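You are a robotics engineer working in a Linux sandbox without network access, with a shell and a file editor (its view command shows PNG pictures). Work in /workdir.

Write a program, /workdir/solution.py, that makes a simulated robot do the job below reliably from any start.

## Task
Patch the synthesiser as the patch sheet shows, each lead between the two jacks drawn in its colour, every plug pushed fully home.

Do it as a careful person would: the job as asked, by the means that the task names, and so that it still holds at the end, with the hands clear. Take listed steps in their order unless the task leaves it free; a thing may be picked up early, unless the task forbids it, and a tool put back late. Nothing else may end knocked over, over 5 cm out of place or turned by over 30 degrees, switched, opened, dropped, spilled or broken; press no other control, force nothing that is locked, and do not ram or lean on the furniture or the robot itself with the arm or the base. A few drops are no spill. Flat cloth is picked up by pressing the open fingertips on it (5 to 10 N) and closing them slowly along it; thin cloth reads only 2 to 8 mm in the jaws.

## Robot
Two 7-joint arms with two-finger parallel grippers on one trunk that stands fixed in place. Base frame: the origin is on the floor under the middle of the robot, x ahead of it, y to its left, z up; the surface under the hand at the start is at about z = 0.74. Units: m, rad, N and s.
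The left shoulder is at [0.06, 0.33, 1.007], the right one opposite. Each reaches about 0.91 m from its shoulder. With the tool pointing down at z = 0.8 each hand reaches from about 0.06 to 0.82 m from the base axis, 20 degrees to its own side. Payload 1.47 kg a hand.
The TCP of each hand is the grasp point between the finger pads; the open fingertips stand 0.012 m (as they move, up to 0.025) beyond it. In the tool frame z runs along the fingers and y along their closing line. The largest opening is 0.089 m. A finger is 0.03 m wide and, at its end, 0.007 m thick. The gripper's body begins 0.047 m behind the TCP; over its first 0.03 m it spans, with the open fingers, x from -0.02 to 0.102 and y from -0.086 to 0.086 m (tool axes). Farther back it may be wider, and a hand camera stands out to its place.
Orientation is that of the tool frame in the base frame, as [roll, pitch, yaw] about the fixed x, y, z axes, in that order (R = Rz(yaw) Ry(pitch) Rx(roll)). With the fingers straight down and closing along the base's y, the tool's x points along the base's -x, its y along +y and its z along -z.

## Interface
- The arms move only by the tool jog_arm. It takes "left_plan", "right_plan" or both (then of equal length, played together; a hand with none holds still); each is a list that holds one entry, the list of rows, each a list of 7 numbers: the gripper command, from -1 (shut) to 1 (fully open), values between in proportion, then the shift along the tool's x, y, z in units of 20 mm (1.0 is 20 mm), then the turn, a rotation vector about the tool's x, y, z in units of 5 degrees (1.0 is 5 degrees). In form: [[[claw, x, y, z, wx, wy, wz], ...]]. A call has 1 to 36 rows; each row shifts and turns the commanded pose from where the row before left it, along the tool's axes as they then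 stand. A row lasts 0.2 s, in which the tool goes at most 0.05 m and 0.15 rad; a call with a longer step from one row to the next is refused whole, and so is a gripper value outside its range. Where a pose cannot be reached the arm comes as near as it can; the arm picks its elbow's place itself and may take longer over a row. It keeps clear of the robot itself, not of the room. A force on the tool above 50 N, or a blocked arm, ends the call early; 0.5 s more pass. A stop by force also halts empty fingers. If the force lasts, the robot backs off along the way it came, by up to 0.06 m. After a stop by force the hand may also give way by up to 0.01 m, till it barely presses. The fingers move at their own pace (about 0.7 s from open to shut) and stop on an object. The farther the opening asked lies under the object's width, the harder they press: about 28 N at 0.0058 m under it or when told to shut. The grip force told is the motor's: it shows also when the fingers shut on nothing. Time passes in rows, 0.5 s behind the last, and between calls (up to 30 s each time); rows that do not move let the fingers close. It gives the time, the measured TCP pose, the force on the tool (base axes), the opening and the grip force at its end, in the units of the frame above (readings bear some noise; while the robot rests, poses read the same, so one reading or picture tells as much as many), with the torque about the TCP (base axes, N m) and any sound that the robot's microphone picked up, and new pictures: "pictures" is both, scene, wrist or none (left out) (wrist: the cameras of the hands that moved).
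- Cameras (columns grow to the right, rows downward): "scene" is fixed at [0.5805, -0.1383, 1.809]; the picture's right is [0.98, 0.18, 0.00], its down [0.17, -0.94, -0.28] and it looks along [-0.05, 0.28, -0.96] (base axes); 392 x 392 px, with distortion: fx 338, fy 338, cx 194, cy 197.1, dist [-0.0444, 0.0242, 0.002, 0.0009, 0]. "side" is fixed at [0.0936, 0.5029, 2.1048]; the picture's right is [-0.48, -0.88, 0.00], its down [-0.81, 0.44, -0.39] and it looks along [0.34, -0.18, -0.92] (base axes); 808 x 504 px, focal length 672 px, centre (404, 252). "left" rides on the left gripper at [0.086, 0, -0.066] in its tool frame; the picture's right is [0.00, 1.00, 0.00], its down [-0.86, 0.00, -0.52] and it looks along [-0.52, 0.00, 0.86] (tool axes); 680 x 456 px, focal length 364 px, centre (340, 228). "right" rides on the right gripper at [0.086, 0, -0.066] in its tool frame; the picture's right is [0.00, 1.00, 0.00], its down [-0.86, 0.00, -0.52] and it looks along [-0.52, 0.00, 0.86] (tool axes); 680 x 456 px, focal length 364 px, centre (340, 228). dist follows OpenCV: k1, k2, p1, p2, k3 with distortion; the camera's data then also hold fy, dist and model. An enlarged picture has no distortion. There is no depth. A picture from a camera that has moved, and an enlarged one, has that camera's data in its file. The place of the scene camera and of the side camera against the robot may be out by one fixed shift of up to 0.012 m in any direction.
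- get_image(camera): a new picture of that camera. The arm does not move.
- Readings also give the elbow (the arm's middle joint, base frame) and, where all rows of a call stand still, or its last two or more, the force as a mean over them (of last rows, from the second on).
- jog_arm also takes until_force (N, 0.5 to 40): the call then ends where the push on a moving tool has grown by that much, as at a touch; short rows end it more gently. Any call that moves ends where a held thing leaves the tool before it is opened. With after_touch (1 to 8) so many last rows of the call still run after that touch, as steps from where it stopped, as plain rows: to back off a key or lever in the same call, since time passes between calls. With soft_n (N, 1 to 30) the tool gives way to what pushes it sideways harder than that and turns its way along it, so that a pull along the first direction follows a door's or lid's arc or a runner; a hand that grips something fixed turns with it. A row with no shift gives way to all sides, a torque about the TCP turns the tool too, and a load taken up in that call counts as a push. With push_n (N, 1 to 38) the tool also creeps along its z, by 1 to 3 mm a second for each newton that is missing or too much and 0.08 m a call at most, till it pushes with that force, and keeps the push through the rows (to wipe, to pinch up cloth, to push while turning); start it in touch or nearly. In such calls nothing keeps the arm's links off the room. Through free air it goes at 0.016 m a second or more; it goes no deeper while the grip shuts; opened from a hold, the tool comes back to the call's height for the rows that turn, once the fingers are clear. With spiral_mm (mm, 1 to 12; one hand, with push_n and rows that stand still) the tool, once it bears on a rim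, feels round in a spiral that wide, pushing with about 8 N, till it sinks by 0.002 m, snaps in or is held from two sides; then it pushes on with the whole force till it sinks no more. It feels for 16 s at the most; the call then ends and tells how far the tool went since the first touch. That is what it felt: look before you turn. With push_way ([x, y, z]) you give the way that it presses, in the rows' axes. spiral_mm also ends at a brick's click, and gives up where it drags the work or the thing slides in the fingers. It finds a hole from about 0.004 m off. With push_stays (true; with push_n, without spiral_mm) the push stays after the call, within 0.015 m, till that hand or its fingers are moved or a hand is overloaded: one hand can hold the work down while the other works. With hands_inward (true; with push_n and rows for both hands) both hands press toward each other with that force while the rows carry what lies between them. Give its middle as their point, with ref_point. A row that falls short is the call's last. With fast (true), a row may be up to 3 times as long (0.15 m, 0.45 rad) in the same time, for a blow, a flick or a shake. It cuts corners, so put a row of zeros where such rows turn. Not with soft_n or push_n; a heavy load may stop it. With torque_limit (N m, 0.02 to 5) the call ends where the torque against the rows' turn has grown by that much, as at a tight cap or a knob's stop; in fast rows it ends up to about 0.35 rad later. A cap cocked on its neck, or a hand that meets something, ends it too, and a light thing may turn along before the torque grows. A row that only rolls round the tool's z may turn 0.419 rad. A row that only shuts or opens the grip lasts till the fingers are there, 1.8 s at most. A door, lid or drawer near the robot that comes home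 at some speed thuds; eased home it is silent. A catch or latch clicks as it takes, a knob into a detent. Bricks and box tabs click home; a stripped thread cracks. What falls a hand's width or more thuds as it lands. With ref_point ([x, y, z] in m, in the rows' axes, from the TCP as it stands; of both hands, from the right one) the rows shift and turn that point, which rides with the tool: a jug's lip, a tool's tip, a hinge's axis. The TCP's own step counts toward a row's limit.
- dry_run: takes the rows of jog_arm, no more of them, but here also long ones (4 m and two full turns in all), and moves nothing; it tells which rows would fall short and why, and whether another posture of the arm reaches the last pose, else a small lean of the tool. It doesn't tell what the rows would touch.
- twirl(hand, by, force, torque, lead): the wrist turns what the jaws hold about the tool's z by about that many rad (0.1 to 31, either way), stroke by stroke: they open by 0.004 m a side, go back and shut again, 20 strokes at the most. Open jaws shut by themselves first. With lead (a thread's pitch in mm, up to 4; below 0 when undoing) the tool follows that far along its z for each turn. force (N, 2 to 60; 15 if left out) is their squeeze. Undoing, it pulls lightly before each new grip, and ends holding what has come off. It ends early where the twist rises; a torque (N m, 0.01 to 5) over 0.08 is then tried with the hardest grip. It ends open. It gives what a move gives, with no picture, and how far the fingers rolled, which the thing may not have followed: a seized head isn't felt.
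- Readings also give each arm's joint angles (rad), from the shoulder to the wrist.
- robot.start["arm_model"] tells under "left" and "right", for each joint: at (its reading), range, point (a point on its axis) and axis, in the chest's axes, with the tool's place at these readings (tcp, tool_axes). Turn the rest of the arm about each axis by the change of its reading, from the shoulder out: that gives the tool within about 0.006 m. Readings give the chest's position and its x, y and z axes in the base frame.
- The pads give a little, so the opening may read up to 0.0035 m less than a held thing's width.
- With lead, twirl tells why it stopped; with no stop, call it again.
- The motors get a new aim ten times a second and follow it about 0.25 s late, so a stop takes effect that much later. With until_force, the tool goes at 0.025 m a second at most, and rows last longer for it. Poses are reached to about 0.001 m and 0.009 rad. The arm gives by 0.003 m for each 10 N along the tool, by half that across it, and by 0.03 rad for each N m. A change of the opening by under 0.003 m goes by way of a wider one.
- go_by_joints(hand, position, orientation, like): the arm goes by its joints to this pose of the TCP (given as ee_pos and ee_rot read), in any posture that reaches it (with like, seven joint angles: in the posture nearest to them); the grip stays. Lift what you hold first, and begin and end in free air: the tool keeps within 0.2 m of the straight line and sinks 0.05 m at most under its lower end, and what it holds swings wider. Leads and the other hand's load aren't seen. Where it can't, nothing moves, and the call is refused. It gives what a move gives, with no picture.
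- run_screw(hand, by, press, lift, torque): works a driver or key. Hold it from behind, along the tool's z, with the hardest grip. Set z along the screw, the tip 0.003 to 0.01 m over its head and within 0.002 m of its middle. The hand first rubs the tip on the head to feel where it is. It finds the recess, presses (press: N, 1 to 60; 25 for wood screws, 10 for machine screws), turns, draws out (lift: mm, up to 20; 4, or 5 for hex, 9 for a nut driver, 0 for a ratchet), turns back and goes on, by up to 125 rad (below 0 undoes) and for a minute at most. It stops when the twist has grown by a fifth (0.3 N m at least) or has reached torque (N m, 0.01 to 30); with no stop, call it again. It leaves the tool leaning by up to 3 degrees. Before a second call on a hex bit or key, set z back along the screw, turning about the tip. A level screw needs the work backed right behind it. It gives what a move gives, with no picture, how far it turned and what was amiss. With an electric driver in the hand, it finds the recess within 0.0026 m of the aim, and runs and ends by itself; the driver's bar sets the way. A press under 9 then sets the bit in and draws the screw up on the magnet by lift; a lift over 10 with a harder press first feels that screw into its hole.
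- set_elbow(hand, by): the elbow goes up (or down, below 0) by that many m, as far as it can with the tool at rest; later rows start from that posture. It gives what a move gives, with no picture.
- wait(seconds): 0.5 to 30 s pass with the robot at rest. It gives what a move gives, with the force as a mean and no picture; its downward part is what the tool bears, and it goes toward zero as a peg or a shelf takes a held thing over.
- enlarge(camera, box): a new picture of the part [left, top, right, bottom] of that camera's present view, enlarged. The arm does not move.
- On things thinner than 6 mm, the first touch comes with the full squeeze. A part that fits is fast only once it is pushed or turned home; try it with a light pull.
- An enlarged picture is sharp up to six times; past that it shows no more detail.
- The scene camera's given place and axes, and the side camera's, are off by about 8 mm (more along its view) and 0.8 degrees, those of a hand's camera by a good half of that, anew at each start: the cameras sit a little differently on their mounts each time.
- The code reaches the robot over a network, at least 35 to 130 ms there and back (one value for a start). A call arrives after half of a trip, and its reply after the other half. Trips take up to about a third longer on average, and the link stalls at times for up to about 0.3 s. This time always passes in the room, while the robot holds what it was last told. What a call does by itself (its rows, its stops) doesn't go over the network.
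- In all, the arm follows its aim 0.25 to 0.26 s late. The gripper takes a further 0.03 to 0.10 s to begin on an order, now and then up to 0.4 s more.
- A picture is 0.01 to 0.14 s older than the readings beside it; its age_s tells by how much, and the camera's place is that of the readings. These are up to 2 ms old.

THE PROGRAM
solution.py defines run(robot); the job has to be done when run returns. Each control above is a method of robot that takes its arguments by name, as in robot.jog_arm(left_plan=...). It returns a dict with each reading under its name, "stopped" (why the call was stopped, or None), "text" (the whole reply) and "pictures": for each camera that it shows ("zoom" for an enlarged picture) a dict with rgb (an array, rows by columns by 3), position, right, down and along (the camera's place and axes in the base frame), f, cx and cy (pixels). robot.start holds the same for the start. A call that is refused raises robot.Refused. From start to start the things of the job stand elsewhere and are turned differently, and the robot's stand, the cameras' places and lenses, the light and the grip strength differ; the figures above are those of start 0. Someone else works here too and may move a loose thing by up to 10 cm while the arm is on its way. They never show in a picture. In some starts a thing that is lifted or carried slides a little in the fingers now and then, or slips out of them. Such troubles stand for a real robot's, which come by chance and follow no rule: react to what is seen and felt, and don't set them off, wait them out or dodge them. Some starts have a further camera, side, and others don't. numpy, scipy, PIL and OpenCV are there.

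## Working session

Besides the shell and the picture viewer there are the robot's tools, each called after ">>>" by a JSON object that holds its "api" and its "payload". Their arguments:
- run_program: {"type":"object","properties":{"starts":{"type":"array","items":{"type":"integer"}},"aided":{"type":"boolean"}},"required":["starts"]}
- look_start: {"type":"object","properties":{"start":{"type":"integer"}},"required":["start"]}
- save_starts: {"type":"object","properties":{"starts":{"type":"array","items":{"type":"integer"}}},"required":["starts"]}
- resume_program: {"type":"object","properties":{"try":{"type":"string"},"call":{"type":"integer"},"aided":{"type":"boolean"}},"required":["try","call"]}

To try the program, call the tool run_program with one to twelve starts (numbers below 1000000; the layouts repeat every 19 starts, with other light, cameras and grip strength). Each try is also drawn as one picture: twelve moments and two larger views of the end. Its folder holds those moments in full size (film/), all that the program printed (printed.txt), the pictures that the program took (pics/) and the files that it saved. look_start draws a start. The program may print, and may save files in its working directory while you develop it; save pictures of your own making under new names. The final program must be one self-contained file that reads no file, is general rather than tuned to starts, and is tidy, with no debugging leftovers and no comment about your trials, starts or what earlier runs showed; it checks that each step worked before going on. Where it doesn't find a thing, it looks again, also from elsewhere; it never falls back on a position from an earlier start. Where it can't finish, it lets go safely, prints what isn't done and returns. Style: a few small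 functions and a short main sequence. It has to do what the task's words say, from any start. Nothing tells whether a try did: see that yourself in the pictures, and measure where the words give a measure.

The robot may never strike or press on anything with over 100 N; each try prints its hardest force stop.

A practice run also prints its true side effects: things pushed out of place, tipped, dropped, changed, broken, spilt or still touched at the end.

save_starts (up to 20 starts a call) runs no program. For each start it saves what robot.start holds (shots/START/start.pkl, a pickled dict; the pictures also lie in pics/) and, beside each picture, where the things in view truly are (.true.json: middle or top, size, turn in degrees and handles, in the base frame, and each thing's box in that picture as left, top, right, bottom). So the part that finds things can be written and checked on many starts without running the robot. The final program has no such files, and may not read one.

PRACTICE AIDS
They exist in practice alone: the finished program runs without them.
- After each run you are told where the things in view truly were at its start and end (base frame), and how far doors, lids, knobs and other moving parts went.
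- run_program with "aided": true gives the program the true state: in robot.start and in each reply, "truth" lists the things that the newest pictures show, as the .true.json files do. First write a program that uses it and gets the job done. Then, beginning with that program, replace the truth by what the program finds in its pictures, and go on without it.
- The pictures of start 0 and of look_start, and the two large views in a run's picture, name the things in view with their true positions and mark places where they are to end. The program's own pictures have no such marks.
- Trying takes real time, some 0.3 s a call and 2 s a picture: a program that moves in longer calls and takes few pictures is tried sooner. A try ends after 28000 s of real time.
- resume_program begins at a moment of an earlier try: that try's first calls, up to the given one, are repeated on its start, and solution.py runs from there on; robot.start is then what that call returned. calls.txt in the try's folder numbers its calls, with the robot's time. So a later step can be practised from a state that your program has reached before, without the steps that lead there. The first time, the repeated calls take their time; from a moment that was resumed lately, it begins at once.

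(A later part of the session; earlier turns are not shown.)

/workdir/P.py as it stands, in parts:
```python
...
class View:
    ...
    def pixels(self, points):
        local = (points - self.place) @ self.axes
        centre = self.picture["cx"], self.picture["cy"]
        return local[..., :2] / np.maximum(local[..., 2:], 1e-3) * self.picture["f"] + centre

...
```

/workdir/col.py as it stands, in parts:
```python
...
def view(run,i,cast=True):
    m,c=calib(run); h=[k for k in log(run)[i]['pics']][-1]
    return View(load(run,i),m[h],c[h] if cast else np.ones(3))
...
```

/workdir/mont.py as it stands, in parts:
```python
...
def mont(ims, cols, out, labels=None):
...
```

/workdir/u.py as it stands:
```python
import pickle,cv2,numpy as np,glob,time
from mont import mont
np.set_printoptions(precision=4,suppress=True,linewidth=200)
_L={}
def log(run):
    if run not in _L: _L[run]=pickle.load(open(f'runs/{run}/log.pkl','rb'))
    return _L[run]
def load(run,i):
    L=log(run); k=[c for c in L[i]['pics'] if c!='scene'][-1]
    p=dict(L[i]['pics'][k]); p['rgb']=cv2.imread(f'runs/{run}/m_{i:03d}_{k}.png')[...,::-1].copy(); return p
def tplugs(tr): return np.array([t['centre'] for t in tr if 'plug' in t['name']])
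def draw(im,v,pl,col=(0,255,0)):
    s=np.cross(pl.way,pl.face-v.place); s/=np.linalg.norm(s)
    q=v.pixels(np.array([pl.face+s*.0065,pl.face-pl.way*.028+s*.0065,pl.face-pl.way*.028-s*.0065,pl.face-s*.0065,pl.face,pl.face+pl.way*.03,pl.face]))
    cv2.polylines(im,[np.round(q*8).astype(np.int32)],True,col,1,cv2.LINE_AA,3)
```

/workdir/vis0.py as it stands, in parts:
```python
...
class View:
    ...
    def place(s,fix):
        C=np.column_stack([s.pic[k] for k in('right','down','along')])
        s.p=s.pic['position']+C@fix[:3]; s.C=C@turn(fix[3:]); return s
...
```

>>> {"api": "run_program", "payload": {"starts": [3002,3003,3004,3005,3008,3009,3010,3012,3013,3014,3016,3017]}}

```text
start 3002: the program ran to its end; ended at 1091 s after 443 calls; force stops 0; side effects: none; picture: runs/025_start3002/film.png
truly, at the start (base frame, m): synthesiser cable middle [0.718, -0.103, 0.751]; synthesiser cable plug middle [0.617, -0.087, 0.754], turned -90.0 degrees; synthesiser cable plug middle [0.618, -0.12, 0.754], turned -90.0 degrees; synthesiser cable middle [0.6, 0.551, 0.751]; synthesiser cable plug middle [0.584, 0.451, 0.754], turned 0.0 degrees; synthesiser cable plug middle [0.618, 0.451, 0.754], turned 0.0 degrees; synthesiser cable middle [0.719, -0.241, 0.751]; synthesiser cable plug middle [0.618, -0.225, 0.754], turned -90.0 degrees; synthesiser cable plug middle [0.619, -0.258, 0.754], turned -90.0 degrees; synthesiser cable middle [0.462, 0.55, 0.751]; synthesiser cable plug middle [0.446, 0.45, 0.754], turned 0.0 degrees; synthesiser cable plug middle [0.48, 0.45, 0.754], turned 0.0 degrees; synthesiser cable middle [0.669, 0.552, 0.751]; synthesiser cable plug middle [0.653, 0.451, 0.754], turned 0.0 degrees; synthesiser cable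 plug middle [0.687, 0.451, 0.754], turned 0.0 degrees; synthesiser cable middle [0.718, -0.172, 0.751]
truly, at the end (base frame, m): synthesiser cable middle [0.554, 0.318, 0.893]; synthesiser cable plug middle [0.561, 0.286, 0.795], turned 38.0 degrees; synthesiser cable plug middle [0.528, 0.339, 0.795], turned 114.0 degrees; synthesiser cable middle [0.527, 0.293, 0.887]; synthesiser cable plug middle [0.49, 0.343, 0.795], turned -71.0 degrees; synthesiser cable plug middle [0.519, 0.239, 0.795], turned -131.0 degrees; synthesiser cable middle [0.546, 0.265, 0.87]; synthesiser cable plug middle [0.557, 0.236, 0.795], turned 36.0 degrees; synthesiser cable plug middle [0.523, 0.289, 0.795], turned 119.0 degrees; synthesiser cable middle [0.536, 0.243, 0.887]; synthesiser cable plug middle [0.485, 0.293, 0.795], turned -67.0 degrees; synthesiser cable plug middle [0.552, 0.186, 0.795], turned -128.0 degrees; synthesiser cable middle [0.531, 0.198, 0.886]; synthesiser cable plug middle [0.481, 0.243, 0.795], turned -68.0 degrees; synthesiser cable plug middle [0.548, 0.137, 0.795], turned -125.0 degrees; synthesiser cable middle [0.522, 0.165, 0.894]
All leads are patched.
leads 8.0 mishaps 0

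start 3003: the program ran to its end; ended at 1118 s after 437 calls; force stops 0; side effects: none; picture: runs/025_start3003/film.png
truly, at the start (base frame, m): synthesiser cable middle [0.718, -0.151, 0.751]; synthesiser cable plug middle [0.617, -0.134, 0.754], turned -90.0 degrees; synthesiser cable plug middle [0.617, -0.167, 0.754], turned -90.0 degrees; synthesiser cable middle [0.604, 0.502, 0.751]; synthesiser cable plug middle [0.588, 0.402, 0.754], turned 1.0 degrees; synthesiser cable plug middle [0.622, 0.402, 0.754], turned 1.0 degrees; synthesiser cable middle [0.718, -0.289, 0.751]; synthesiser cable plug middle [0.617, -0.272, 0.754], turned -90.0 degrees; synthesiser cable plug middle [0.617, -0.305, 0.754], turned -90.0 degrees; synthesiser cable middle [0.466, 0.501, 0.751]; synthesiser cable plug middle [0.45, 0.4, 0.754], turned 1.0 degrees; synthesiser cable plug middle [0.484, 0.401, 0.754], turned 1.0 degrees; synthesiser cable middle [0.673, 0.503, 0.751]; synthesiser cable plug middle [0.657, 0.402, 0.754], turned 1.0 degrees; synthesiser cable plug middle [0.691, 0.403, 0.754], turned 1.0 degrees; synthesiser cable middle [0.718, -0.22, 0.751]
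truly, at the end (base frame, m): synthesiser cable middle [0.573, 0.263, 0.836]; synthesiser cable plug middle [0.515, 0.273, 0.795], turned 126.0 degrees; synthesiser cable plug middle [0.553, 0.223, 0.795], turned 19.0 degrees; synthesiser cable middle [0.513, 0.226, 0.889]; synthesiser cable plug middle [0.477, 0.273, 0.795], turned -53.0 degrees; synthesiser cable plug middle [0.515, 0.173, 0.795], turned -125.0 degrees; synthesiser cable middle [0.54, 0.201, 0.893]; synthesiser cable plug middle [0.553, 0.173, 0.795], turned 30.0 degrees; synthesiser cable plug middle [0.515, 0.223, 0.795], turned 127.0 degrees; synthesiser cable middle [0.528, 0.179, 0.888]; synthesiser cable plug middle [0.477, 0.223, 0.795], turned -66.0 degrees; synthesiser cable plug middle [0.554, 0.123, 0.795], turned -123.0 degrees; synthesiser cable middle [0.535, 0.126, 0.829]; synthesiser cable plug middle [0.554, 0.073, 0.795], turned -117.0 degrees; synthesiser cable plug middle [0.477, 0.173, 0.795], turned -64.0 degrees; synthesiser cable middle [0.531, 0.085, 0.888]
All leads are patched.
leads 8.0 mishaps 0

start 3004: the program ran to its end; ended at 1050 s after 442 calls; force stops 0; side effects: none; picture: runs/025_start3004/film.png
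truly, at the start (base frame, m): synthesiser cable middle [0.774, -0.147, 0.751]; synthesiser cable plug middle [0.673, -0.131, 0.754], turned -90.0 degrees; synthesiser cable plug middle [0.673, -0.165, 0.754], turned -90.0 degrees; synthesiser cable middle [0.627, 0.5, 0.751]; synthesiser cable plug middle [0.607, 0.4, 0.754], turned -2.0 degrees; synthesiser cable plug middle [0.641, 0.399, 0.754], turned -2.0 degrees; synthesiser cable middle [0.775, -0.285, 0.751]; synthesiser cable plug middle [0.674, -0.269, 0.754], turned -90.0 degrees; synthesiser cable plug middle [0.674, -0.303, 0.754], turned -90.0 degrees; synthesiser cable middle [0.489, 0.505, 0.751]; synthesiser cable plug middle [0.469, 0.405, 0.754], turned -2.0 degrees; synthesiser cable plug middle [0.503, 0.404, 0.754], turned -2.0 degrees; synthesiser cable middle [0.696, 0.498, 0.751]; synthesiser cable plug middle [0.676, 0.398, 0.754], turned -2.0 degrees; synthesiser cable plug middle [0.71, 0.397, 0.754], turned -2.0 degrees; synthesiser cable middle [0.774, -0.216, 0.751]
truly, at the end (base frame, m): synthesiser cable middle [0.6, 0.277, 0.89]; synthesiser cable plug middle [0.606, 0.237, 0.795], turned 33.0 degrees; synthesiser cable plug middle [0.569, 0.288, 0.795], turned 119.0 degrees; synthesiser cable middle [0.569, 0.241, 0.888]; synthesiser cable plug middle [0.531, 0.289, 0.795], turned -63.0 degrees; synthesiser cable plug middle [0.567, 0.188, 0.795], turned -130.0 degrees; synthesiser cable middle [0.592, 0.217, 0.893]; synthesiser cable plug middle [0.605, 0.187, 0.795], turned 33.0 degrees; synthesiser cable plug middle [0.568, 0.238, 0.795], turned 122.0 degrees; synthesiser cable middle [0.582, 0.193, 0.887]; synthesiser cable plug middle [0.53, 0.239, 0.795], turned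 -63.0 degrees; synthesiser cable plug middle [0.604, 0.137, 0.795], turned -129.0 degrees; synthesiser cable middle [0.582, 0.146, 0.887]; synthesiser cable plug middle [0.529, 0.189, 0.795], turned -60.0 degrees; synthesiser cable plug middle [0.603, 0.088, 0.795], turned -130.0 degrees; synthesiser cable middle [0.582, 0.099, 0.888]
All leads are patched.
leads 8.0 mishaps 0

start 3005: the program ran to its end; ended at 1024 s after 439 calls; force stops 0; side effects: none; picture: runs/025_start3005/film.png
truly, at the start (base frame, m): synthesiser cable middle [0.818, -0.15, 0.751]; synthesiser cable plug middle [0.717, -0.133, 0.754], turned -90.0 degrees; synthesiser cable plug middle [0.717, -0.167, 0.754], turned -90.0 degrees; synthesiser cable middle [0.685, 0.496, 0.751]; synthesiser cable plug middle [0.669, 0.395, 0.754], turned 1.0 degrees; synthesiser cable plug middle [0.703, 0.396, 0.754], turned 1.0 degrees; synthesiser cable middle [0.818, -0.288, 0.751]; synthesiser cable plug middle [0.717, -0.271, 0.754], turned -90.0 degrees; synthesiser cable plug middle [0.717, -0.305, 0.754], turned -90.0 degrees; synthesiser cable middle [0.547, 0.494, 0.751]; synthesiser cable plug middle [0.531, 0.393, 0.754], turned 1.0 degrees; synthesiser cable plug middle [0.565, 0.394, 0.754], turned 1.0 degrees; synthesiser cable middle [0.754, 0.497, 0.751]; synthesiser cable plug middle [0.738, 0.396, 0.754], turned 1.0 degrees; synthesiser cable plug middle [0.772, 0.396, 0.754], turned 1.0 degrees; synthesiser cable middle [0.818, -0.219, 0.751]
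truly, at the end (base frame, m): synthesiser cable middle [0.648, 0.261, 0.888]; synthesiser cable plug middle [0.654, 0.22, 0.795], turned 38.0 degrees; synthesiser cable plug middle [0.612, 0.266, 0.795], turned 120.0 degrees; synthesiser cable middle [0.62, 0.222, 0.886]; synthesiser cable plug middle [0.574, 0.263, 0.795], turned -60.0 degrees; synthesiser cable plug middle [0.621, 0.167, 0.795], turned -124.0 degrees; synthesiser cable middle [0.645, 0.198, 0.89]; synthesiser cable plug middle [0.658, 0.17, 0.795], turned 31.0 degrees; synthesiser cable plug middle [0.616, 0.217, 0.795], turned 128.0 degrees; synthesiser cable middle [0.634, 0.174, 0.887]; synthesiser cable plug middle [0.579, 0.213, 0.795], turned -60.0 degrees; synthesiser cable plug middle [0.663, 0.12, 0.795], turned -120.0 degrees; synthesiser cable middle [0.65, 0.119, 0.827]; synthesiser cable plug middle [0.667, 0.07, 0.795], turned -123.0 degrees; synthesiser cable plug middle [0.583, 0.164, 0.795], turned -49.0 degrees; synthesiser cable middle [0.672, 0.088, 0.852]
All leads are patched.
leads 8.0 mishaps 0

start 3008: the program ran to its end; ended at 1090 s after 442 calls; force stops 0; side effects: none; picture: runs/025_start3008/film.png
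truly, at the start (base frame, m): synthesiser cable middle [0.72, -0.154, 0.751]; synthesiser cable plug middle [0.62, -0.136, 0.754], turned -90.0 degrees; synthesiser cable plug middle [0.62, -0.17, 0.754], turned -90.0 degrees; synthesiser cable middle [0.589, 0.491, 0.751]; synthesiser cable plug middle [0.572, 0.39, 0.754], turned 0.0 degrees; synthesiser cable plug middle [0.606, 0.39, 0.754], turned 0.0 degrees; synthesiser cable middle [0.719, -0.292, 0.751]; synthesiser cable plug middle [0.619, -0.274, 0.754], turned -90.0 degrees; synthesiser cable plug middle [0.619, -0.308, 0.754], turned -90.0 degrees; synthesiser cable middle [0.451, 0.491, 0.751]; synthesiser cable plug middle [0.434, 0.39, 0.754], turned 0.0 degrees; synthesiser cable plug middle [0.468, 0.39, 0.754], turned 0.0 degrees; synthesiser cable middle [0.658, 0.491, 0.751]; synthesiser cable plug middle [0.641, 0.39, 0.754], turned 0.0 degrees; synthesiser cable plug middle [0.675, 0.39, 0.754], turned 0.0 degrees; synthesiser cable middle [0.72, -0.223, 0.751]
truly, at the end (base frame, m): synthesiser cable middle [0.578, 0.293, 0.861]; synthesiser cable plug middle [0.564, 0.241, 0.795], turned 40.0 degrees; synthesiser cable plug middle [0.526, 0.291, 0.795], turned 121.0 degrees; synthesiser cable middle [0.529, 0.247, 0.886]; synthesiser cable plug middle [0.488, 0.291, 0.795], turned -63.0 degrees; synthesiser cable plug middle [0.526, 0.191, 0.795], turned -126.0 degrees; synthesiser cable middle [0.563, 0.231, 0.887]; synthesiser cable plug middle [0.564, 0.191, 0.795], turned 28.0 degrees; synthesiser cable plug middle [0.526, 0.241, 0.795], turned 129.0 degrees; synthesiser cable middle [0.545, 0.201, 0.884]; synthesiser cable plug middle [0.488, 0.241, 0.795], turned -59.0 degrees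; synthesiser cable plug middle [0.565, 0.141, 0.795], turned -122.0 degrees; synthesiser cable middle [0.544, 0.151, 0.885]; synthesiser cable plug middle [0.488, 0.191, 0.795], turned -60.0 degrees; synthesiser cable plug middle [0.565, 0.091, 0.795], turned -128.0 degrees; synthesiser cable middle [0.532, 0.119, 0.894]
All leads are patched.
leads 8.0 mishaps 0

start 3009: the program did not end by itself; ended at 1030 s after 452 calls; force stops 0; side effects: the physics blew up; picture: runs/025_start3009/film.png
truly, at the start (base frame, m): synthesiser cable middle [0.718, -0.1, 0.751]; synthesiser cable plug middle [0.617, -0.083, 0.754], turned -90.0 degrees; synthesiser cable plug middle [0.617, -0.117, 0.754], turned -90.0 degrees; synthesiser cable middle [0.644, 0.553, 0.751]; synthesiser cable plug middle [0.626, 0.452, 0.754], turned -1.0 degrees; synthesiser cable plug middle [0.66, 0.452, 0.754], turned -1.0 degrees; synthesiser cable middle [0.718, -0.238, 0.751]; synthesiser cable plug middle [0.617, -0.221, 0.754], turned -90.0 degrees; synthesiser cable plug middle [0.617, -0.255, 0.754], turned -90.0 degrees; synthesiser cable middle [0.506, 0.554, 0.751]; synthesiser cable plug middle [0.488, 0.454, 0.754], turned -1.0 degrees; synthesiser cable plug middle [0.522, 0.454, 0.754], turned -1.0 degrees; synthesiser cable middle [0.713, 0.552, 0.751]; synthesiser cable plug middle [0.695, 0.451, 0.754], turned -1.0 degrees; synthesiser cable plug middle [0.729, 0.451, 0.754], turned -1.0 degrees; synthesiser cable middle [0.718, -0.169, 0.751]

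start 3010: the program ran to its end; ended at 1096 s after 446 calls; force stops 0; side effects: none; picture: runs/025_start3010/film.png
truly, at the start (base frame, m): synthesiser cable middle [0.718, -0.101, 0.751]; synthesiser cable plug middle [0.617, -0.084, 0.754], turned -90.0 degrees; synthesiser cable plug middle [0.617, -0.117, 0.754], turned -90.0 degrees; synthesiser cable middle [0.59, 0.541, 0.751]; synthesiser cable plug middle [0.573, 0.44, 0.754], turned 0.0 degrees; synthesiser cable plug middle [0.606, 0.44, 0.754], turned 0.0 degrees; synthesiser cable middle [0.718, -0.239, 0.751]; synthesiser cable plug middle [0.617, -0.222, 0.754], turned -90.0 degrees; synthesiser cable plug middle [0.617, -0.255, 0.754], turned -90.0 degrees; synthesiser cable middle [0.452, 0.541, 0.751]; synthesiser cable plug middle [0.435, 0.44, 0.754], turned 0.0 degrees; synthesiser cable plug middle [0.468, 0.44, 0.754], turned 0.0 degrees; synthesiser cable middle [0.659, 0.541, 0.751]; synthesiser cable plug middle [0.642, 0.44, 0.754], turned 0.0 degrees; synthesiser cable plug middle [0.675, 0.44, 0.754], turned 0.0 degrees; synthesiser cable middle [0.718, -0.17, 0.751]
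truly, at the end (base frame, m): synthesiser cable middle [0.565, 0.334, 0.869]; synthesiser cable plug middle [0.554, 0.28, 0.795], turned 41.0 degrees; synthesiser cable plug middle [0.516, 0.331, 0.795], turned 116.0 degrees; synthesiser cable middle [0.517, 0.282, 0.888]; synthesiser cable plug middle [0.478, 0.331, 0.795], turned -65.0 degrees; synthesiser cable plug middle [0.515, 0.231, 0.795], turned -127.0 degrees; synthesiser cable middle [0.55, 0.269, 0.889]; synthesiser cable plug middle [0.553, 0.23, 0.795], turned 31.0 degrees; synthesiser cable plug middle [0.516, 0.281, 0.795], turned 127.0 degrees; synthesiser cable middle [0.53, 0.238, 0.887]; synthesiser cable plug middle [0.478, 0.281, 0.795], turned -64.0 degrees; synthesiser cable plug middle [0.553, 0.18, 0.795], turned -125.0 degrees; synthesiser cable middle [0.528, 0.187, 0.888]; synthesiser cable plug middle [0.477, 0.231, 0.795], turned -59.0 degrees; synthesiser cable plug middle [0.552, 0.131, 0.795], turned -129.0 degrees; synthesiser cable middle [0.522, 0.142, 0.892]
All leads are patched.
leads 8.0 mishaps 0

start 3012: the program ran to its end; ended at 1044 s after 438 calls; force stops 0; side effects: none; picture: runs/025_start3012/film.png
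truly, at the start (base frame, m): synthesiser cable middle [0.773, -0.154, 0.751]; synthesiser cable plug middle [0.672, -0.138, 0.754], turned -89.0 degrees; synthesiser cable plug middle [0.673, -0.172, 0.754], turned -89.0 degrees; synthesiser cable middle [0.64, 0.491, 0.751]; synthesiser cable plug middle [0.623, 0.39, 0.754], turned 0.0 degrees; synthesiser cable plug middle [0.656, 0.39, 0.754], turned 0.0 degrees; synthesiser cable middle [0.775, -0.292, 0.751]; synthesiser cable plug middle [0.674, -0.276, 0.754], turned -89.0 degrees; synthesiser cable plug middle [0.674, -0.31, 0.754], turned -89.0 degrees; synthesiser cable middle [0.502, 0.491, 0.751]; synthesiser cable plug middle [0.485, 0.39, 0.754], turned 0.0 degrees; synthesiser cable plug middle [0.518, 0.39, 0.754], turned 0.0 degrees; synthesiser cable middle [0.709, 0.491, 0.751]; synthesiser cable plug middle [0.692, 0.39, 0.754], turned 0.0 degrees; synthesiser cable plug middle [0.725, 0.39, 0.754], turned 0.0 degrees; synthesiser cable middle [0.774, -0.223, 0.751]
truly, at the end (base frame, m): synthesiser cable middle [0.6, 0.251, 0.894]; synthesiser cable plug middle [0.613, 0.22, 0.795], turned 37.0 degrees; synthesiser cable plug middle [0.575, 0.27, 0.795], turned 116.0 degrees; synthesiser cable middle [0.576, 0.222, 0.888]; synthesiser cable plug middle [0.537, 0.27, 0.795], turned -63.0 degrees; synthesiser cable plug middle [0.575, 0.17, 0.795], turned -127.0 degrees; synthesiser cable middle [0.6, 0.197, 0.892]; synthesiser cable plug middle [0.613, 0.17, 0.795], turned 29.0 degrees; synthesiser cable plug middle [0.575, 0.22, 0.795], turned 127.0 degrees; synthesiser cable middle [0.59, 0.176, 0.887]; synthesiser cable plug middle [0.537, 0.22, 0.795], turned -58.0 degrees; synthesiser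 cable plug middle [0.613, 0.12, 0.795], turned -128.0 degrees; synthesiser cable middle [0.596, 0.122, 0.829]; synthesiser cable plug middle [0.614, 0.07, 0.795], turned -115.0 degrees; synthesiser cable plug middle [0.537, 0.17, 0.795], turned -62.0 degrees; synthesiser cable middle [0.577, 0.096, 0.895]
All leads are patched.
leads 8.0 mishaps 0

start 3013: the program ran to its end; ended at 1100 s after 440 calls; force stops 0; side effects: none; picture: runs/025_start3013/film.png
truly, at the start (base frame, m): synthesiser cable middle [0.818, -0.151, 0.751]; synthesiser cable plug middle [0.717, -0.134, 0.754], turned -90.0 degrees; synthesiser cable plug middle [0.717, -0.167, 0.754], turned -90.0 degrees; synthesiser cable middle [0.69, 0.491, 0.751]; synthesiser cable plug middle [0.673, 0.39, 0.754], turned 0.0 degrees; synthesiser cable plug middle [0.706, 0.39, 0.754], turned 0.0 degrees; synthesiser cable middle [0.818, -0.289, 0.751]; synthesiser cable plug middle [0.717, -0.272, 0.754], turned -90.0 degrees; synthesiser cable plug middle [0.717, -0.305, 0.754], turned -90.0 degrees; synthesiser cable middle [0.552, 0.491, 0.751]; synthesiser cable plug middle [0.535, 0.39, 0.754], turned 0.0 degrees; synthesiser cable plug middle [0.568, 0.39, 0.754], turned 0.0 degrees; synthesiser cable middle [0.759, 0.491, 0.751]; synthesiser cable plug middle [0.742, 0.39, 0.754], turned 0.0 degrees; synthesiser cable plug middle [0.775, 0.39, 0.754], turned 0.0 degrees; synthesiser cable middle [0.818, -0.22, 0.751]
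truly, at the end (base frame, m): synthesiser cable middle [0.623, 0.259, 0.892]; synthesiser cable plug middle [0.639, 0.223, 0.795], turned 38.0 degrees; synthesiser cable plug middle [0.596, 0.269, 0.795], turned 122.0 degrees; synthesiser cable middle [0.621, 0.213, 0.848]; synthesiser cable plug middle [0.606, 0.169, 0.795], turned -115.0 degrees; synthesiser cable plug middle [0.558, 0.265, 0.795], turned -55.0 degrees; synthesiser cable middle [0.656, 0.212, 0.827]; synthesiser cable plug middle [0.601, 0.219, 0.795], turned 121.0 degrees; synthesiser cable plug middle [0.643, 0.173, 0.795], turned 24.0 degrees; synthesiser cable middle [0.618, 0.175, 0.888]; synthesiser cable plug middle [0.563, 0.216, 0.795], turned -54.0 degrees; synthesiser cable plug middle [0.648, 0.123, 0.795], turned -122.0 degrees; synthesiser cable middle [0.634, 0.122, 0.829]; synthesiser cable plug middle [0.653, 0.073, 0.795], turned -120.0 degrees; synthesiser cable plug middle [0.568, 0.166, 0.795], turned -47.0 degrees; synthesiser cable middle [0.603, 0.091, 0.86]
All leads are patched.
leads 8.0 mishaps 0

start 3014: the program ran to its end; ended at 1067 s after 450 calls; force stops 0; side effects: none; picture: runs/025_start3014/film.png
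truly, at the start (base frame, m): synthesiser cable middle [0.768, -0.2, 0.751]; synthesiser cable plug middle [0.667, -0.183, 0.754], turned -90.0 degrees; synthesiser cable plug middle [0.667, -0.217, 0.754], turned -90.0 degrees; synthesiser cable middle [0.642, 0.447, 0.751]; synthesiser cable plug middle [0.627, 0.346, 0.754], turned 1.0 degrees; synthesiser cable plug middle [0.661, 0.346, 0.754], turned 1.0 degrees; synthesiser cable middle [0.768, -0.338, 0.751]; synthesiser cable plug middle [0.667, -0.321, 0.754], turned -90.0 degrees; synthesiser cable plug middle [0.667, -0.355, 0.754], turned -90.0 degrees; synthesiser cable middle [0.504, 0.444, 0.751]; synthesiser cable plug middle [0.489, 0.344, 0.754], turned 1.0 degrees; synthesiser cable plug middle [0.523, 0.344, 0.754], turned 1.0 degrees; synthesiser cable middle [0.711, 0.448, 0.751]; synthesiser cable plug middle [0.696, 0.347, 0.754], turned 1.0 degrees; synthesiser cable plug middle [0.73, 0.348, 0.754], turned 1.0 degrees; synthesiser cable middle [0.768, -0.269, 0.751]
truly, at the end (base frame, m): synthesiser cable middle [0.579, 0.195, 0.894]; synthesiser cable plug middle [0.595, 0.166, 0.795], turned 46.0 degrees; synthesiser cable plug middle [0.554, 0.214, 0.795], turned 119.0 degrees; synthesiser cable middle [0.557, 0.166, 0.888]; synthesiser cable plug middle [0.516, 0.211, 0.795], turned -64.0 degrees; synthesiser cable plug middle [0.561, 0.114, 0.795], turned -120.0 degrees; synthesiser cable middle [0.552, 0.137, 0.829]; synthesiser cable plug middle [0.598, 0.116, 0.795], turned 10.0 degrees; synthesiser cable plug middle [0.557, 0.164, 0.795], turned 117.0 degrees; synthesiser cable middle [0.573, 0.121, 0.888]; synthesiser cable plug middle [0.519, 0.161, 0.795], turned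 -44.0 degrees; synthesiser cable plug middle [0.602, 0.066, 0.795], turned -121.0 degrees; synthesiser cable middle [0.585, 0.066, 0.828]; synthesiser cable plug middle [0.605, 0.017, 0.795], turned -112.0 degrees; synthesiser cable plug middle [0.523, 0.111, 0.795], turned -63.0 degrees; synthesiser cable middle [0.581, 0.025, 0.888]
All leads are patched.
leads 8.0 mishaps 0

start 3016: the program ran to its end; ended at 1050 s after 438 calls; force stops 0; side effects: none; picture: runs/025_start3016/film.png
truly, at the start (base frame, m): synthesiser cable middle [0.718, -0.151, 0.751]; synthesiser cable plug middle [0.617, -0.134, 0.754], turned -90.0 degrees; synthesiser cable plug middle [0.617, -0.167, 0.754], turned -90.0 degrees; synthesiser cable middle [0.586, 0.503, 0.751]; synthesiser cable plug middle [0.572, 0.402, 0.754], turned 2.0 degrees; synthesiser cable plug middle [0.606, 0.403, 0.754], turned 2.0 degrees; synthesiser cable middle [0.718, -0.289, 0.751]; synthesiser cable plug middle [0.617, -0.272, 0.754], turned -90.0 degrees; synthesiser cable plug middle [0.617, -0.305, 0.754], turned -90.0 degrees; synthesiser cable middle [0.448, 0.498, 0.751]; synthesiser cable plug middle [0.434, 0.397, 0.754], turned 2.0 degrees; synthesiser cable plug middle [0.468, 0.398, 0.754], turned 2.0 degrees; synthesiser cable middle [0.655, 0.505, 0.751]; synthesiser cable plug middle [0.641, 0.404, 0.754], turned 2.0 degrees; synthesiser cable plug middle [0.675, 0.405, 0.754], turned 2.0 degrees; synthesiser cable middle [0.718, -0.22, 0.751]
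truly, at the end (base frame, m): synthesiser cable middle [0.584, 0.276, 0.84]; synthesiser cable plug middle [0.525, 0.284, 0.795], turned 129.0 degrees; synthesiser cable plug middle [0.563, 0.235, 0.795], turned 9.0 degrees; synthesiser cable middle [0.523, 0.236, 0.889]; synthesiser cable plug middle [0.486, 0.284, 0.795], turned -60.0 degrees; synthesiser cable plug middle [0.526, 0.184, 0.795], turned -128.0 degrees; synthesiser cable middle [0.553, 0.217, 0.889]; synthesiser cable plug middle [0.564, 0.185, 0.795], turned 34.0 degrees; synthesiser cable plug middle [0.525, 0.234, 0.795], turned 129.0 degrees; synthesiser cable middle [0.537, 0.189, 0.888]; synthesiser cable plug middle [0.487, 0.234, 0.795], turned -52.0 degrees; synthesiser cable plug middle [0.564, 0.135, 0.795], turned -134.0 degrees; synthesiser cable middle [0.55, 0.135, 0.829]; synthesiser cable plug middle [0.565, 0.085, 0.795], turned -122.0 degrees; synthesiser cable plug middle [0.488, 0.184, 0.795], turned -55.0 degrees; synthesiser cable middle [0.544, 0.095, 0.888]
All leads are patched.
leads 8.0 mishaps 0

start 3017: the program ran to its end; ended at 1071 s after 438 calls; force stops 0; side effects: none; picture: runs/025_start3017/film.png
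truly, at the start (base frame, m): synthesiser cable middle [0.718, -0.2, 0.751]; synthesiser cable plug middle [0.617, -0.183, 0.754], turned -90.0 degrees; synthesiser cable plug middle [0.617, -0.217, 0.754], turned -90.0 degrees; synthesiser cable middle [0.58, 0.444, 0.751]; synthesiser cable plug middle [0.557, 0.345, 0.754], turned -4.0 degrees; synthesiser cable plug middle [0.591, 0.343, 0.754], turned -4.0 degrees; synthesiser cable middle [0.718, -0.338, 0.751]; synthesiser cable plug middle [0.617, -0.321, 0.754], turned -90.0 degrees; synthesiser cable plug middle [0.617, -0.355, 0.754], turned -90.0 degrees; synthesiser cable middle [0.443, 0.453, 0.751]; synthesiser cable plug middle [0.419, 0.354, 0.754], turned -4.0 degrees; synthesiser cable plug middle [0.453, 0.352, 0.754], turned -4.0 degrees; synthesiser cable middle [0.649, 0.439, 0.751]; synthesiser cable plug middle [0.626, 0.34, 0.754], turned -4.0 degrees; synthesiser cable plug middle [0.659, 0.338, 0.754], turned -4.0 degrees; synthesiser cable middle [0.718, -0.269, 0.751]
truly, at the end (base frame, m): synthesiser cable middle [0.529, 0.206, 0.893]; synthesiser cable plug middle [0.544, 0.174, 0.795], turned 44.0 degrees; synthesiser cable plug middle [0.5, 0.219, 0.795], turned 124.0 degrees; synthesiser cable middle [0.513, 0.177, 0.884]; synthesiser cable plug middle [0.462, 0.214, 0.795], turned -56.0 degrees; synthesiser cable plug middle [0.512, 0.12, 0.795], turned -123.0 degrees; synthesiser cable middle [0.567, 0.167, 0.84]; synthesiser cable plug middle [0.506, 0.169, 0.795], turned 137.0 degrees; synthesiser cable plug middle [0.55, 0.124, 0.795], turned 16.0 degrees; synthesiser cable middle [0.527, 0.128, 0.887]; synthesiser cable plug middle [0.468, 0.165, 0.795], turned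 -59.0 degrees; synthesiser cable plug middle [0.556, 0.075, 0.795], turned -116.0 degrees; synthesiser cable middle [0.537, 0.074, 0.829]; synthesiser cable plug middle [0.562, 0.025, 0.795], turned -109.0 degrees; synthesiser cable plug middle [0.474, 0.115, 0.795], turned -58.0 degrees; synthesiser cable middle [0.525, 0.05, 0.895]
All leads are patched.
leads 8.0 mishaps 0
```

```bash
cd /workdir && python3 sm.py 025 && python3 lg.py 025_start3009 -40
```

```text
== 025_start3002 S=(0.52,0.21) n=615 t=1090 real=36min elbow 0.170@336 All leads are patched. / leads 8.0 mishaps 0
   390 blue went [-1.   0.6 -5.4] NOSNAP
   393 blue went [ -4.5  -1.6 -29.8] snap
   444 green SNAG l z0.870 F[-1.6, -1.2, -3.0] M[-0.04, 0.08, 0.05]
== 025_start3003 S=(0.52,0.15) n=609 t=1117 real=34min elbow 0.211@185 All leads are patched. / leads 8.0 mishaps 0

== 025_start3004 S=(0.57,0.16) n=614 t=1050 real=32min elbow 0.207@335 All leads are patched. / leads 8.0 mishaps 0
   442 green SNAG l z0.871 F[-2.0, -0.9, -4.1] M[-0.05, 0.05, 0.02]
== 025_start3005 S=(0.62,0.14) n=611 t=1024 real=32min elbow 0.276@2 All leads are patched. / leads 8.0 mishaps 0

== 025_start3008 S=(0.53,0.17) n=614 t=1090 real=34min elbow 0.189@225 All leads are patched. / leads 8.0 mishaps 0
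   223 purple went [ -1.2  -0.4 -36.8] snap
   298 yellow went [ -0.7  -0.9 -37.2] snap
   443 green SNAG l z0.871 F[-2.1, -0.8, -2.7] M[-0.04, 0.1, 0.0]
   588 orange went [ -1.2  -0.2 -37.7] snap
== 025_start3009 S=(0.53,0.19) n=620 t=1027 real=30min elbow 0.247@2 
   459 green SNAG l z0.870 F[-0.7, -1.5, -1.8] M[-0.02, 0.05, -0.05]
   603 orange catch.pinch_shaft: the right hand missed a plug's shaft
   616 orange catch.pinch_shaft: the right hand missed a plug's shaft
== 025_start3010 S=(0.52,0.21) n=618 t=1096 real=35min elbow 0.171@186 All leads are patched. / leads 8.0 mishaps 0
   146 red went [-0.9  0.4 -4.8] NOSNAP
   149 red went [ -3.1   0.4 -33.3] snap
   299 yellow went [ -1.5  -0.3 -35.1] snap
   377 blue went [ -1.6  -0.2 -38. ] snap
   445 green went [ -1.1   0.5 -32.4] snap
   447 green SNAG l z0.870 F[-1.9, -0.9, -2.7] M[-0.03, 0.06, 0.0]
   517 pink went [ -1.3  -0.3 -35.8] snap
   592 orange went [ -1.   -0.3 -31.8] snap
== 025_start3012 S=(0.58,0.15) n=610 t=1044 real=33min elbow 0.221@335 All leads are patched. / leads 8.0 mishaps 0

== 025_start3013 S=(0.61,0.14) n=612 t=1099 real=34min elbow 0.258@2 All leads are patched. / leads 8.0 mishaps 0

== 025_start3014 S=(0.56,0.09) n=626 t=1067 real=33min elbow 0.270@2 All leads are patched. / leads 8.0 mishaps 0

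== 025_start3016 S=(0.53,0.16) n=610 t=1049 real=32min elbow 0.259@2 All leads are patched. / leads 8.0 mishaps 0

== 025_start3017 S=(0.52,0.09) n=610 t=1071 real=33min elbow 0.259@225 All leads are patched. / leads 8.0 mishaps 0

580 pass_to_right.grip t=977 r3 L(0.577,-0.070,1.220) w39.6
581 pass_to_right.move t=980 r5 L(0.502,0.133,1.120) w39.6
582 present.move t=983 r6 R(0.640,-0.105,1.153) w6.2
583 take.swing t=986 r8 L(0.555,-0.093,1.254) w39.6
584 take.move t=987 r2 L(0.568,-0.091,1.232) w39.6
586 take PLUG orange fit 0.87 (0.622,-0.094,1.159) way (0.94,0.01,-0.34)
587 take.move t=990 r7 L(0.589,-0.096,1.173) w39.6
588 take.pinch.grip t=991 r3 L(0.589,-0.097,1.173) w12.6
589 take.grip t=993 r3 R(0.640,-0.105,1.153) w34.9
590 take.move t=994 r2 R(0.640,-0.159,1.153) w34.9
591 catch.move t=996 r5 L(0.587,-0.089,1.236) w12.6 R(0.545,-0.180,0.935) w70.0
593 catch PLUG orange fit 0.69 (0.548,-0.081,0.970) way (0.07,0.14,-0.99)
594 catch.move t=998 r5 R(0.549,-0.130,0.948) w70.0
596 catch PLUG orange fit 0.58 (0.548,-0.073,0.983) way (0.07,0.21,-0.97)
597 catch.pinch_shaft.move t=1001 r4 R(0.551,-0.078,0.957) w70.0
598 pinch_shaft.pinch.grip t=1002 r3 R(0.550,-0.078,0.957) w14.0
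599 pinch_shaft.pinch.grip t=1004 r3 R(0.550,-0.078,0.957) w69.6
600 catch.pinch_shaft.move t=1004 r2 R(0.549,-0.075,0.950) w69.6
601 pinch_shaft.pinch.grip t=1006 r3 R(0.549,-0.075,0.950) w0.1
602 pinch_shaft.pinch.grip t=1007 r4 R(0.549,-0.075,0.950) w69.6
603 catch.pinch_shaft MISHAP ("therighthandmissedaplug'sshaft",)
604 catch.move t=1009 r3 L(0.585,-0.088,1.235) w12.6 R(0.548,-0.181,0.934) w69.6
606 catch PLUG orange fit 0.70 (0.544,-0.081,0.966) way (0.04,0.06,-1.00)
607 catch.move t=1011 r5 R(0.542,-0.131,0.943) w69.6
609 catch PLUG orange fit 0.60 (0.546,-0.074,0.978) way (0.06,0.16,-0.98)
610 catch.pinch_shaft.move t=1014 r3 R(0.548,-0.080,0.954) w69.6
611 pinch_shaft.pinch.grip t=1015 r3 R(0.548,-0.080,0.954) w13.3
612 pinch_shaft.pinch.grip t=1016 r3 R(0.548,-0.080,0.954) w70.2
613 catch.pinch_shaft.move t=1017 r2 R(0.547,-0.078,0.943) w70.2
614 pinch_shaft.pinch.grip t=1018 r2 R(0.547,-0.078,0.943) w2.4
615 pinch_shaft.pinch.grip t=1020 r3 R(0.547,-0.078,0.943) w69.7
616 catch.pinch_shaft MISHAP ("therighthandmissedaplug'sshaft",)
617 let_go.grip t=1021 r3 R(0.547,-0.078,0.944) w29.5
618 let_go.withdraw.feel t=1023 r2 R(0.548,-0.103,0.940) w29.5
619 withdraw.lift.feel t=1027 r6 R(0.548,-0.102,1.031) w29.5
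```

View /workdir/runs/025_start3009/film.png

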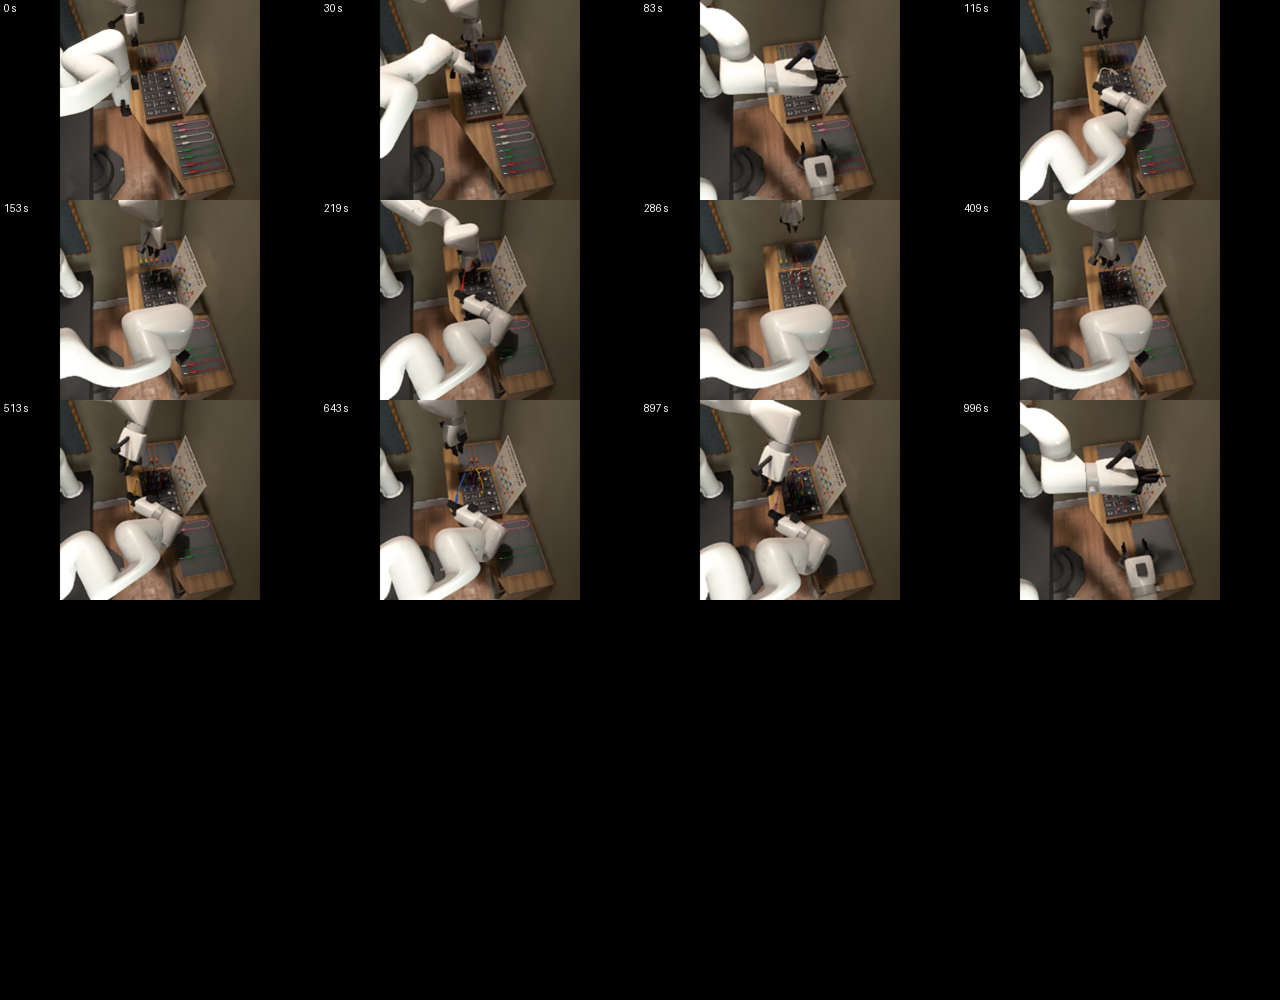

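```bash
cd /workdir && tail -5 runs/025_start3009/calls.txt | cut -c1-300; cat runs/025_start3009/printed.txt | tail -5; python3 - <<'E'
import P
from col import *
ims=[]
for run,idx in (('025_start3009',(592,595,605,608)),('024_start9',(272,285))):
    L=log(run)
    for i in idx:
        v=view(run,i); im=np.ascontiguousarray(load(run,i)['rgb'][...,::-1]); f,w,fit=L[i+1]['out']
        for a in (-0.028,0,0.03):
            p=v.pixels(f+w*a); cv2.circle(im,tuple(int(x) for x in p),2,(255,255,0),-1)
        ims.append(im); print(i,L[i]['pics']['right'].get('age_s'),v.place.round(3))
mont(ims,2,'v/a.png',['592','595','605','608','9:272','9:285'])
E
```

```text
448 1019.7 s jog_arm
449 1021.3 s jog_arm
450 1022.9 s jog_arm
451 1027.1 s jog_arm
452 1030.0 s go_by_joints
592 0.027 [ 0.545 -0.241  0.851]
595 0.026 [ 0.549 -0.192  0.864]
605 0.045 [ 0.548 -0.243  0.85 ]
608 0.041 [ 0.542 -0.194  0.859]
272 0.04 [ 0.593 -0.234  0.861]
285 0.038 [ 0.595 -0.22   0.876]
```

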